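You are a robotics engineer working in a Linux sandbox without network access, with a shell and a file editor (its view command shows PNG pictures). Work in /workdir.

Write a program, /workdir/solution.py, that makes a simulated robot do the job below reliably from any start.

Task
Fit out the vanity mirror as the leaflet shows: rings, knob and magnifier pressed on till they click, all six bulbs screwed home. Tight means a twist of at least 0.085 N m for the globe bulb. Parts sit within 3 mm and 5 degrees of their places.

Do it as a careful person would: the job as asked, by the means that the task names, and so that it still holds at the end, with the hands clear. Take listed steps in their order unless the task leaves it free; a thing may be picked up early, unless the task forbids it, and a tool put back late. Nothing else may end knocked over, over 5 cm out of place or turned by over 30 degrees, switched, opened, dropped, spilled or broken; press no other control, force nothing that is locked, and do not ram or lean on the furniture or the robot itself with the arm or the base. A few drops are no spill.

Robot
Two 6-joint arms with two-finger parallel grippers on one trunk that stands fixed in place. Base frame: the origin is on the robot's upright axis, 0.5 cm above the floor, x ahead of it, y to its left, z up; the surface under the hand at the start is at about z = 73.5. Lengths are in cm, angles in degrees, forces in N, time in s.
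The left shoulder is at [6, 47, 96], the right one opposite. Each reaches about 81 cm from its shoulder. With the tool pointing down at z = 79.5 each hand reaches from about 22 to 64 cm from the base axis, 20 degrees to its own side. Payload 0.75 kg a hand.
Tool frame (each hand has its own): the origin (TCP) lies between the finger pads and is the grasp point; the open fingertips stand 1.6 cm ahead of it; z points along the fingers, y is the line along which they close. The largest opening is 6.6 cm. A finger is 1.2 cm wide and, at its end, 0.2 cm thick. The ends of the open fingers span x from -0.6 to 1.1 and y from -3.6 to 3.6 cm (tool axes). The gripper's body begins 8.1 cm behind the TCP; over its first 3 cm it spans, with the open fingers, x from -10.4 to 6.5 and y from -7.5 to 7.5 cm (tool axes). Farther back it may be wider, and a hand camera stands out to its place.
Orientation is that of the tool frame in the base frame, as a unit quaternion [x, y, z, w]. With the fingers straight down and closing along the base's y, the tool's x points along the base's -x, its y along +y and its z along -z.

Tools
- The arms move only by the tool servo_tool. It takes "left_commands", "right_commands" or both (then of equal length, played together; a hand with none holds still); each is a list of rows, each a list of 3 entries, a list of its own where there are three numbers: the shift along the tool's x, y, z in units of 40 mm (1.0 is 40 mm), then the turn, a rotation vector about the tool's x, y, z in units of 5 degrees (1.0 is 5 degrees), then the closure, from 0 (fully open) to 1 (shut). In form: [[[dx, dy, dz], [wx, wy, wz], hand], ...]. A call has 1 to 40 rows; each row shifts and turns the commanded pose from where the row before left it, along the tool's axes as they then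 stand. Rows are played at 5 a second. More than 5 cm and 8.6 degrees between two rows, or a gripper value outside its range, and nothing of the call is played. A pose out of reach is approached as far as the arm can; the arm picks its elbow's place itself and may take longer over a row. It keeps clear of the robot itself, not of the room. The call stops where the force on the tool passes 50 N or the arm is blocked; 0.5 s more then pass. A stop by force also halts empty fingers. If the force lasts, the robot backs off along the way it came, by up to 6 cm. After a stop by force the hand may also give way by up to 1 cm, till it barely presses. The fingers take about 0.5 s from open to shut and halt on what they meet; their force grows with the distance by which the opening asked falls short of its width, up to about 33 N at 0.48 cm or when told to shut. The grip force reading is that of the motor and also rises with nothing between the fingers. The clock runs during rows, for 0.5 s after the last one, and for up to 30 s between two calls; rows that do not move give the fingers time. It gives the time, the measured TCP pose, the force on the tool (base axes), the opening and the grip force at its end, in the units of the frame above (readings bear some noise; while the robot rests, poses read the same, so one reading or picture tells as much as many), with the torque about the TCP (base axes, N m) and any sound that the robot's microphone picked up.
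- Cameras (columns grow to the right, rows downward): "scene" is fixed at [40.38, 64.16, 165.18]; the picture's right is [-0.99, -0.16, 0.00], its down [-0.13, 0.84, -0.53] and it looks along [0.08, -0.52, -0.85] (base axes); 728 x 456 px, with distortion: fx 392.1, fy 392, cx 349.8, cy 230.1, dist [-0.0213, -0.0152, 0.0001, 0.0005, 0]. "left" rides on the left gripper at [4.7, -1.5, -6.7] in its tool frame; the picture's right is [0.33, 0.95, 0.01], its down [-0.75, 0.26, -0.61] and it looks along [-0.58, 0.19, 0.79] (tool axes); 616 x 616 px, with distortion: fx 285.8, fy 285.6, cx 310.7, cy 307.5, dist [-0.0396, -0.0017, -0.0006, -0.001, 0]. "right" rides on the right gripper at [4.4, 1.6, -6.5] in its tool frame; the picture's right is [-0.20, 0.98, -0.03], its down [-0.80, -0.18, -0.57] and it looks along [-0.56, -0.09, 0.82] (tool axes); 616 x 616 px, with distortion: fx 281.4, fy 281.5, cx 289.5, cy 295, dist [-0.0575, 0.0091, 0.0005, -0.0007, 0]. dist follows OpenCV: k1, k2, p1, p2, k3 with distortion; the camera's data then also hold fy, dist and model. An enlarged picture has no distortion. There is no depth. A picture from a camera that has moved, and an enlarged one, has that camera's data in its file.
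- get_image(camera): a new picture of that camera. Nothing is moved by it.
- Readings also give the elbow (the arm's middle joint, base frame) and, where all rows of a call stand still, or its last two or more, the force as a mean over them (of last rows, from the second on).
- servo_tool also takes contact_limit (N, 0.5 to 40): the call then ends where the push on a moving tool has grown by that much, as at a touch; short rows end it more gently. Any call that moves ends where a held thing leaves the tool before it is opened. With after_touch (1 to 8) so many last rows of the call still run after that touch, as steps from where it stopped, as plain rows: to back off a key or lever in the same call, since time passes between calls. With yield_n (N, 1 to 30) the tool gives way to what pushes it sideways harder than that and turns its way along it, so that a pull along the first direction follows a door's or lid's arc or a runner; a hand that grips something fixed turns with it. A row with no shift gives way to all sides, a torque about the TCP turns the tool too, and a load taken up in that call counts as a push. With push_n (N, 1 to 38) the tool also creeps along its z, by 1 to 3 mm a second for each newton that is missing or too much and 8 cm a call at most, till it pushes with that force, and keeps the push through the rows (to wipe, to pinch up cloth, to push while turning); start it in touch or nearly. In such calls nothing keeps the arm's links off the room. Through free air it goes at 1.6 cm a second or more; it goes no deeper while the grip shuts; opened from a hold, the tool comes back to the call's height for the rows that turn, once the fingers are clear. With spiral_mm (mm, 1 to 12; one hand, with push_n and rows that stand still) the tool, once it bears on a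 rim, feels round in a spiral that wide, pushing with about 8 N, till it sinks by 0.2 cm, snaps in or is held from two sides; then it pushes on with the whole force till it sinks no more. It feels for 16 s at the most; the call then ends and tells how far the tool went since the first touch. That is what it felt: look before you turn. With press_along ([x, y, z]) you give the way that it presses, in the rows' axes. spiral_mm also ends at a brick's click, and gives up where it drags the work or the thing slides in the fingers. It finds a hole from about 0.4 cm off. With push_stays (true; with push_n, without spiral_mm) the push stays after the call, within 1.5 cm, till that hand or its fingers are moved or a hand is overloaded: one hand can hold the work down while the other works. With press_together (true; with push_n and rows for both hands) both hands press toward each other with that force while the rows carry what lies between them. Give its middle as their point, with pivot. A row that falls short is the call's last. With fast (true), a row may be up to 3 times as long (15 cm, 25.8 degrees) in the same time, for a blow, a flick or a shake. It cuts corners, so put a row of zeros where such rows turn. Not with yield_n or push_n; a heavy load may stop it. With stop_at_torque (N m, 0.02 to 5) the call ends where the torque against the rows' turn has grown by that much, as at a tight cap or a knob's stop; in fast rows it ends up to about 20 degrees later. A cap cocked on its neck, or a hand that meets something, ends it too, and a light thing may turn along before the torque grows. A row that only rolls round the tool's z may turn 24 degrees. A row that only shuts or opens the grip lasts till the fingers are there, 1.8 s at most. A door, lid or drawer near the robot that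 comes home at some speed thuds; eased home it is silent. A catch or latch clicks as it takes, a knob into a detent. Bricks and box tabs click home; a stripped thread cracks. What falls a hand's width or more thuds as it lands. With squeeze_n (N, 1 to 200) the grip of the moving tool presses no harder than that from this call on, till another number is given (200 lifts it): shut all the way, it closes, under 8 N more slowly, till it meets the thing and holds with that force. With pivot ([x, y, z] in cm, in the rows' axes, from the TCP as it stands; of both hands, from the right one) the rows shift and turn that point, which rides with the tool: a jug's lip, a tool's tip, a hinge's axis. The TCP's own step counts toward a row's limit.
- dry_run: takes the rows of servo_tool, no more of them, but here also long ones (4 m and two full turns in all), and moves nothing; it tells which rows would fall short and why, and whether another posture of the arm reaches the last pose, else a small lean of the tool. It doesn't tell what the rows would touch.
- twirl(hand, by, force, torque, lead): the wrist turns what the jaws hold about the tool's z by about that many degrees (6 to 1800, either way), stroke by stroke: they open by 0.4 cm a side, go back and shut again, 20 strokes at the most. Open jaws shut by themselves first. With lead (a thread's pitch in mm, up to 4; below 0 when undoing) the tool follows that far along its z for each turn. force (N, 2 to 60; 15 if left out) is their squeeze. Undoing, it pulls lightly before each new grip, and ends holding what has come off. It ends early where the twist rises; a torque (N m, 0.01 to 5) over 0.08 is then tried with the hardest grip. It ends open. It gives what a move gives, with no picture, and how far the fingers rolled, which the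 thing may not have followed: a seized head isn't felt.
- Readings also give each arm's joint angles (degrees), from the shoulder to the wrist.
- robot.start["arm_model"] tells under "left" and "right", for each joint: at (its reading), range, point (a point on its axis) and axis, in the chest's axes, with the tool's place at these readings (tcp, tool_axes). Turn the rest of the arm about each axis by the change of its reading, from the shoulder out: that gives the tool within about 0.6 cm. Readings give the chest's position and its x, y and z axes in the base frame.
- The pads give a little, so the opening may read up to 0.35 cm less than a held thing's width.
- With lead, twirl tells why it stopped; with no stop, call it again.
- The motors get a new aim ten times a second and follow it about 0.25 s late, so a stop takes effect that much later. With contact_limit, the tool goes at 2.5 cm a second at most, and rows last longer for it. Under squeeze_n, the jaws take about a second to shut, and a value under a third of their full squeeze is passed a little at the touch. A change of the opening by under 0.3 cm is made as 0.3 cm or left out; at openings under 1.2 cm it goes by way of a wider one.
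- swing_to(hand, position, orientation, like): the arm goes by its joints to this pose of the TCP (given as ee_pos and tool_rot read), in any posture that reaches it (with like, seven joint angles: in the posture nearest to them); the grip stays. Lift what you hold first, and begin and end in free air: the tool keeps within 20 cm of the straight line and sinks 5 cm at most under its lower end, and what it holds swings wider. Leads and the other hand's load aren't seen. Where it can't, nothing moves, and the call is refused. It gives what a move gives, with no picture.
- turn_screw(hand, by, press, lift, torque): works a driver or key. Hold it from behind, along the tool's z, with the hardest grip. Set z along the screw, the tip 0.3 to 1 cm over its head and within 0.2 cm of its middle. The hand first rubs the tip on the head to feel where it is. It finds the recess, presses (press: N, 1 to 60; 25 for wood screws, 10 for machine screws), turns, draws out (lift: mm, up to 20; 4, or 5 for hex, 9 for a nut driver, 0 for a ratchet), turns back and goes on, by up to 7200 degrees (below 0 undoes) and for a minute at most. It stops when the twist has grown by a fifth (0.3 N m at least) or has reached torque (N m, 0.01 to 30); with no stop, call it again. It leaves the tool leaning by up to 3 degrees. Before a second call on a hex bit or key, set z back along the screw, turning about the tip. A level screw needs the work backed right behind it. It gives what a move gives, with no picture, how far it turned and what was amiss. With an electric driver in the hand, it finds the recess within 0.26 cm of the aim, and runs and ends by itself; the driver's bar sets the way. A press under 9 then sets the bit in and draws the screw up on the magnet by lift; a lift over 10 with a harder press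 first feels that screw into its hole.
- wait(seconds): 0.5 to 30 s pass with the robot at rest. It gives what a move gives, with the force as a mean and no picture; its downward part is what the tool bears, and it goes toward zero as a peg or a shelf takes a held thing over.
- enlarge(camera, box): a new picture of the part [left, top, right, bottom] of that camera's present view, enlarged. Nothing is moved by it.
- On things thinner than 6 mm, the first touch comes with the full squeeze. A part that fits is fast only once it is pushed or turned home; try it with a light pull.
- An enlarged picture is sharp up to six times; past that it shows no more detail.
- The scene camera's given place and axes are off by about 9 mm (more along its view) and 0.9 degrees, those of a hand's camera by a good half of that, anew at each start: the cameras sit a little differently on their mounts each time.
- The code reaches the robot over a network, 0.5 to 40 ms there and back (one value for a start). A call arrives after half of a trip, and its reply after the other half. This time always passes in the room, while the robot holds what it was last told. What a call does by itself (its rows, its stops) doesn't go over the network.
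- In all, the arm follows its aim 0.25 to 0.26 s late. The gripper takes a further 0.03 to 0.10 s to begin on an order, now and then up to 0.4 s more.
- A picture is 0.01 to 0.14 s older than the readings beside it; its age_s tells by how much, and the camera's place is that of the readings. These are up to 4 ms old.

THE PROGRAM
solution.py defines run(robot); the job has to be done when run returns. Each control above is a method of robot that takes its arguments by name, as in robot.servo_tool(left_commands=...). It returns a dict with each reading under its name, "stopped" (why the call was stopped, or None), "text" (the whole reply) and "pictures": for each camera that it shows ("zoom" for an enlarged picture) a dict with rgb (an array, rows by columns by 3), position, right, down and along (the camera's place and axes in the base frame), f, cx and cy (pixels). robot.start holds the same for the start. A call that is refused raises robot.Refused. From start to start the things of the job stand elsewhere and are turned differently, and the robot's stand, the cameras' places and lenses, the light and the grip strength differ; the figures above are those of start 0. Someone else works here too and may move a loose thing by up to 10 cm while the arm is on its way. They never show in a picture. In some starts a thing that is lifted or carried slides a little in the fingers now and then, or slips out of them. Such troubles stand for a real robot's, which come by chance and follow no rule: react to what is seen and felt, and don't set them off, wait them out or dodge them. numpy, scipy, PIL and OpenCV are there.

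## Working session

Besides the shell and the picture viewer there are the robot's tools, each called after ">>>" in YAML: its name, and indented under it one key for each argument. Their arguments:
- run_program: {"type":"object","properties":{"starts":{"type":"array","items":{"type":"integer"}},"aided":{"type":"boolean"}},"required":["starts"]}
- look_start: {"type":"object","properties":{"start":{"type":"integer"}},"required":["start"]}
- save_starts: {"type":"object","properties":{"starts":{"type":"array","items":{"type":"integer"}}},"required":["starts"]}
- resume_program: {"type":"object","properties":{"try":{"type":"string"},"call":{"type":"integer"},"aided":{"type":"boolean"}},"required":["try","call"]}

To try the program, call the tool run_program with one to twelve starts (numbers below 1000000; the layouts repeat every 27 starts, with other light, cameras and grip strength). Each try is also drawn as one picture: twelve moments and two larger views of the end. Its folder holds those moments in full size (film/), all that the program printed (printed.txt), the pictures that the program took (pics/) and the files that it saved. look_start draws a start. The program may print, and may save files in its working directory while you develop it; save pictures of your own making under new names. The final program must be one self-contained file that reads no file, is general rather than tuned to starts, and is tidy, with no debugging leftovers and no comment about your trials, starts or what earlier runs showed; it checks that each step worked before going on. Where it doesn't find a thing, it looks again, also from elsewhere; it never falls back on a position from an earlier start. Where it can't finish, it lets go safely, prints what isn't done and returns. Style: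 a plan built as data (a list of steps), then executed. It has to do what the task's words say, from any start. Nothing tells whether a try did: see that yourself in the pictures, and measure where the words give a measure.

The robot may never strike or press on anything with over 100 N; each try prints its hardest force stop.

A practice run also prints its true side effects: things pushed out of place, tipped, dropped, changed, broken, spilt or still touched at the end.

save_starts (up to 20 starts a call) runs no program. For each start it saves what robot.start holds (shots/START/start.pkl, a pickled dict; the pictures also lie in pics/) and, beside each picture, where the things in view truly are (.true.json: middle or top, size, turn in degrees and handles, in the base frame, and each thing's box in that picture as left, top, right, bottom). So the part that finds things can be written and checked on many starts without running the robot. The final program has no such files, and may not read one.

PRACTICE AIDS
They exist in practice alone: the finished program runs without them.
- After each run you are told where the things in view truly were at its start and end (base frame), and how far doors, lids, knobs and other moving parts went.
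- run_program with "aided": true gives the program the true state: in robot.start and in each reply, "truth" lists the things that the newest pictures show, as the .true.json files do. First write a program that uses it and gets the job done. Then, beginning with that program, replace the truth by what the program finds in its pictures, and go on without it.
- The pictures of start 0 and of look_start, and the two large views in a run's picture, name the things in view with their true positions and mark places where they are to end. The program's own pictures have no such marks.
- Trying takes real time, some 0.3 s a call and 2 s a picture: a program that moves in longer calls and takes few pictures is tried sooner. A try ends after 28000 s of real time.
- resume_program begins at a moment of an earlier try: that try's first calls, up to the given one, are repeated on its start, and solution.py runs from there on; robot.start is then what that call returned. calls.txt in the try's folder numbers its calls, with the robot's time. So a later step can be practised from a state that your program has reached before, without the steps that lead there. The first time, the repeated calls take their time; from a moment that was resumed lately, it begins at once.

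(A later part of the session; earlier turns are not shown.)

>>> resume_program:
  try: "090_start736"
  call: 1053
  aided: true

```text
start 736: the program ran to its end; ended at 1926 s after 36 calls; force stops 0; side effects: none; picture: runs/093_start736/film.png
truly, at the start (base frame, cm): 
truly, at the end (base frame, cm): 
mirror [50.5, -5.0, 77.0] -97.0
trim ring [(-11.6, 9.1, 1.2, 0), (-11.5, -8.0, 1.2, 0), (-11.5, 0.5, 1.2, 0), (11.6, 0.5, 1.2, 0), (11.7, -7.9, 1.2, 0), (11.7, 9.0, 1.2, 0)]
globe bulb [(-11.6, 9.1, 3.8, 0), (-11.5, -8.0, 3.8, 0), (-11.5, 0.5, 3.8, 0), (11.6, 0.5, 3.8, 0), (11.7, -7.9, 3.8, 0), (11.7, 9.0, 3.8, 0)]
dimmer knob [(4.0, -10.0, 1.4, 0)]
magnifying mirror [(-3.5, -10.0, 1.3, 0)]
{'dimmer knob', 'vanity mirror', 'magnifying mirror', 'leaflet', 'trim ring', 'globe bulb'}
```

```bash
cd /workdir && cp bak/solution_ctx14b.py solution.py && md5sum solution.py && python -c "import solution; print(solution.run)"; grep -nE "truth|open\(|imwrite|\.save\(|pickle|np\.load" solution.py; grep -n "print(" solution.py; tail -75 solution.py; for r in runs/079_* runs/090_*; do echo "$r: $(tr '\n' '|' < $r/printed.txt)"; done
```

```text
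691c207a7c7ae6f7ff9d60b1877b0398  solution.py
<function run at 0x7fb1d4a91260>
2224:        print(f"Setback: {trouble}")
2240:        print("Not done: nothing was fitted.")
2251:    print(f"Not done: {', '.join(undone)}." if undone else "The mirror is fitted out.")
            arm.shunned += [] if arm.at_home else [arm.q]
        self.let_go()
        self.survey()

    def let_go(self):
        """Lays down what the hands hold, unless it is stuck where it is, and takes them home."""
        for arm in sorted(self.arms, key=lambda arm: arm.at_home):
            if arm.load and arm.load.kind.fills(arm.opening) and arm.stops_in_a_row < 3:
                self.lay_down(arm, Router(self, Step(arm.load.kind, np.zeros(3))).resting_place(arm))
            arm.load = None
            arm.open_to(max(arm.opening + 1.6, 3.4))
            self.go_home(arm)
            arm.grip(FULL_OPENING)

    def make_plan(self):
        """The leaflet's steps in their order. Of the sockets, those that both arms can hardly reach come first,
        then those farthest from the bulbs' arm, so that no fitted bulb stands in the way."""
        bulbs = [part.pose.p for part in self.loose if part.kind is BULB]
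        hand = min(SIDE, key=lambda side: sum(radius(side, place) for place in bulbs))
        sockets = sorted(SOCKETS, key=lambda socket: -radius(hand, self.mirror(socket)))
        sockets.sort(key=lambda socket: min(radius(side, self.mirror(socket)) for side in SIDE) < EASY_REACH)
        return ([Step(KNOB, THIN_PEG), Step(MAGNIFIER, THICK_PEG)]
                + [Step(RING, socket) for socket in sockets] + [Step(BULB, socket) for socket in sockets])

    def begin_afresh(self):
        self.setbacks = 0
        for arm in self.arms:
            arm.shunned, arm.clicked = [], False

    def carry_out(self, step):
        if any(arm.load for arm in self.arms):
            raise Trouble("a hand is still full")
        if not step.placed:
            self.bring(step)
        if step.kind is BULB:
            self.screw(step)
        elif not self.clicked:
            self.press(step)
        step.done = True


def attempt(action, robot):
    """Runs an action and tells whether it worked. A picture that can't be made sense of is a setback, too."""
    try:
        action()
        return True
    except (Trouble, robot.Refused, ValueError, IndexError, cv2.error) as trouble:
        print(f"Setback: {trouble}")
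        return False


def persist(action, fitter, robot, times):
    """Tries an action up to so many times, looking over the table after each setback."""
    fitter.begin_afresh()
    for _ in range(times):
        if attempt(action, robot):
            return
        attempt(fitter.recover, robot)


def run(robot):
    fitter = Fitter(robot)
    if not any(attempt(fitter.get_to_know, robot) for _ in range(3)):
        print("Not done: nothing was fitted.")
        return
    fitter.plan = fitter.make_plan()
    persist(fitter.bring_out_bulbs, fitter, robot, 3)
    for step in fitter.plan:
        if all(other.done for other in fitter.plan[:fitter.plan.index(step)] if other.seat is step.seat):
            persist(lambda: fitter.carry_out(step), fitter, robot, 7)
    for _ in range(3):
        if attempt(fitter.let_go, robot):
            break
    undone = [step.kind.name for step in fitter.plan if not step.done]
    print(f"Not done: {', '.join(undone)}." if undone else "The mirror is fitted out.")
runs/079_start713: The mirror is fitted out.|
runs/079_start714: The mirror is fitted out.|
runs/079_start715: The mirror is fitted out.|
runs/079_start716: The mirror is fitted out.|
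runs/079_start717: Setback: the ring is no longer where it was|The mirror is fitted out.|
runs/079_start718: The mirror is fitted out.|
runs/079_start719: The mirror is fitted out.|
runs/079_start720: Setback: the ring is no longer where it was|The mirror is fitted out.|
runs/079_start721: The mirror is fitted out.|
runs/079_start722: The mirror is fitted out.|
runs/079_start723: Setback: the left arm cannot reach that far|The mirror is fitted out.|
runs/079_start724: The mirror is fitted out.|
runs/090_start725: Setback: the ring sits badly in the fingers|The mirror is fitted out.|
runs/090_start726: The mirror is fitted out.|
runs/090_start727: Setback: the ring is no longer where it was|The mirror is fitted out.|
runs/090_start728: The mirror is fitted out.|
runs/090_start729: The mirror is fitted out.|
runs/090_start730: The mirror is fitted out.|
runs/090_start731: Setback: the ring sits badly in the fingers|The mirror is fitted out.|
runs/090_start732: Setback: the knob is no longer where it was|Setback: the left arm cannot reach that far|The mirror is fitted out.|
runs/090_start733: The mirror is fitted out.|
runs/090_start734: The mirror is fitted out.|
runs/090_start735: The mirror is fitted out.|
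runs/090_start736: The mirror is fitted out.|
```

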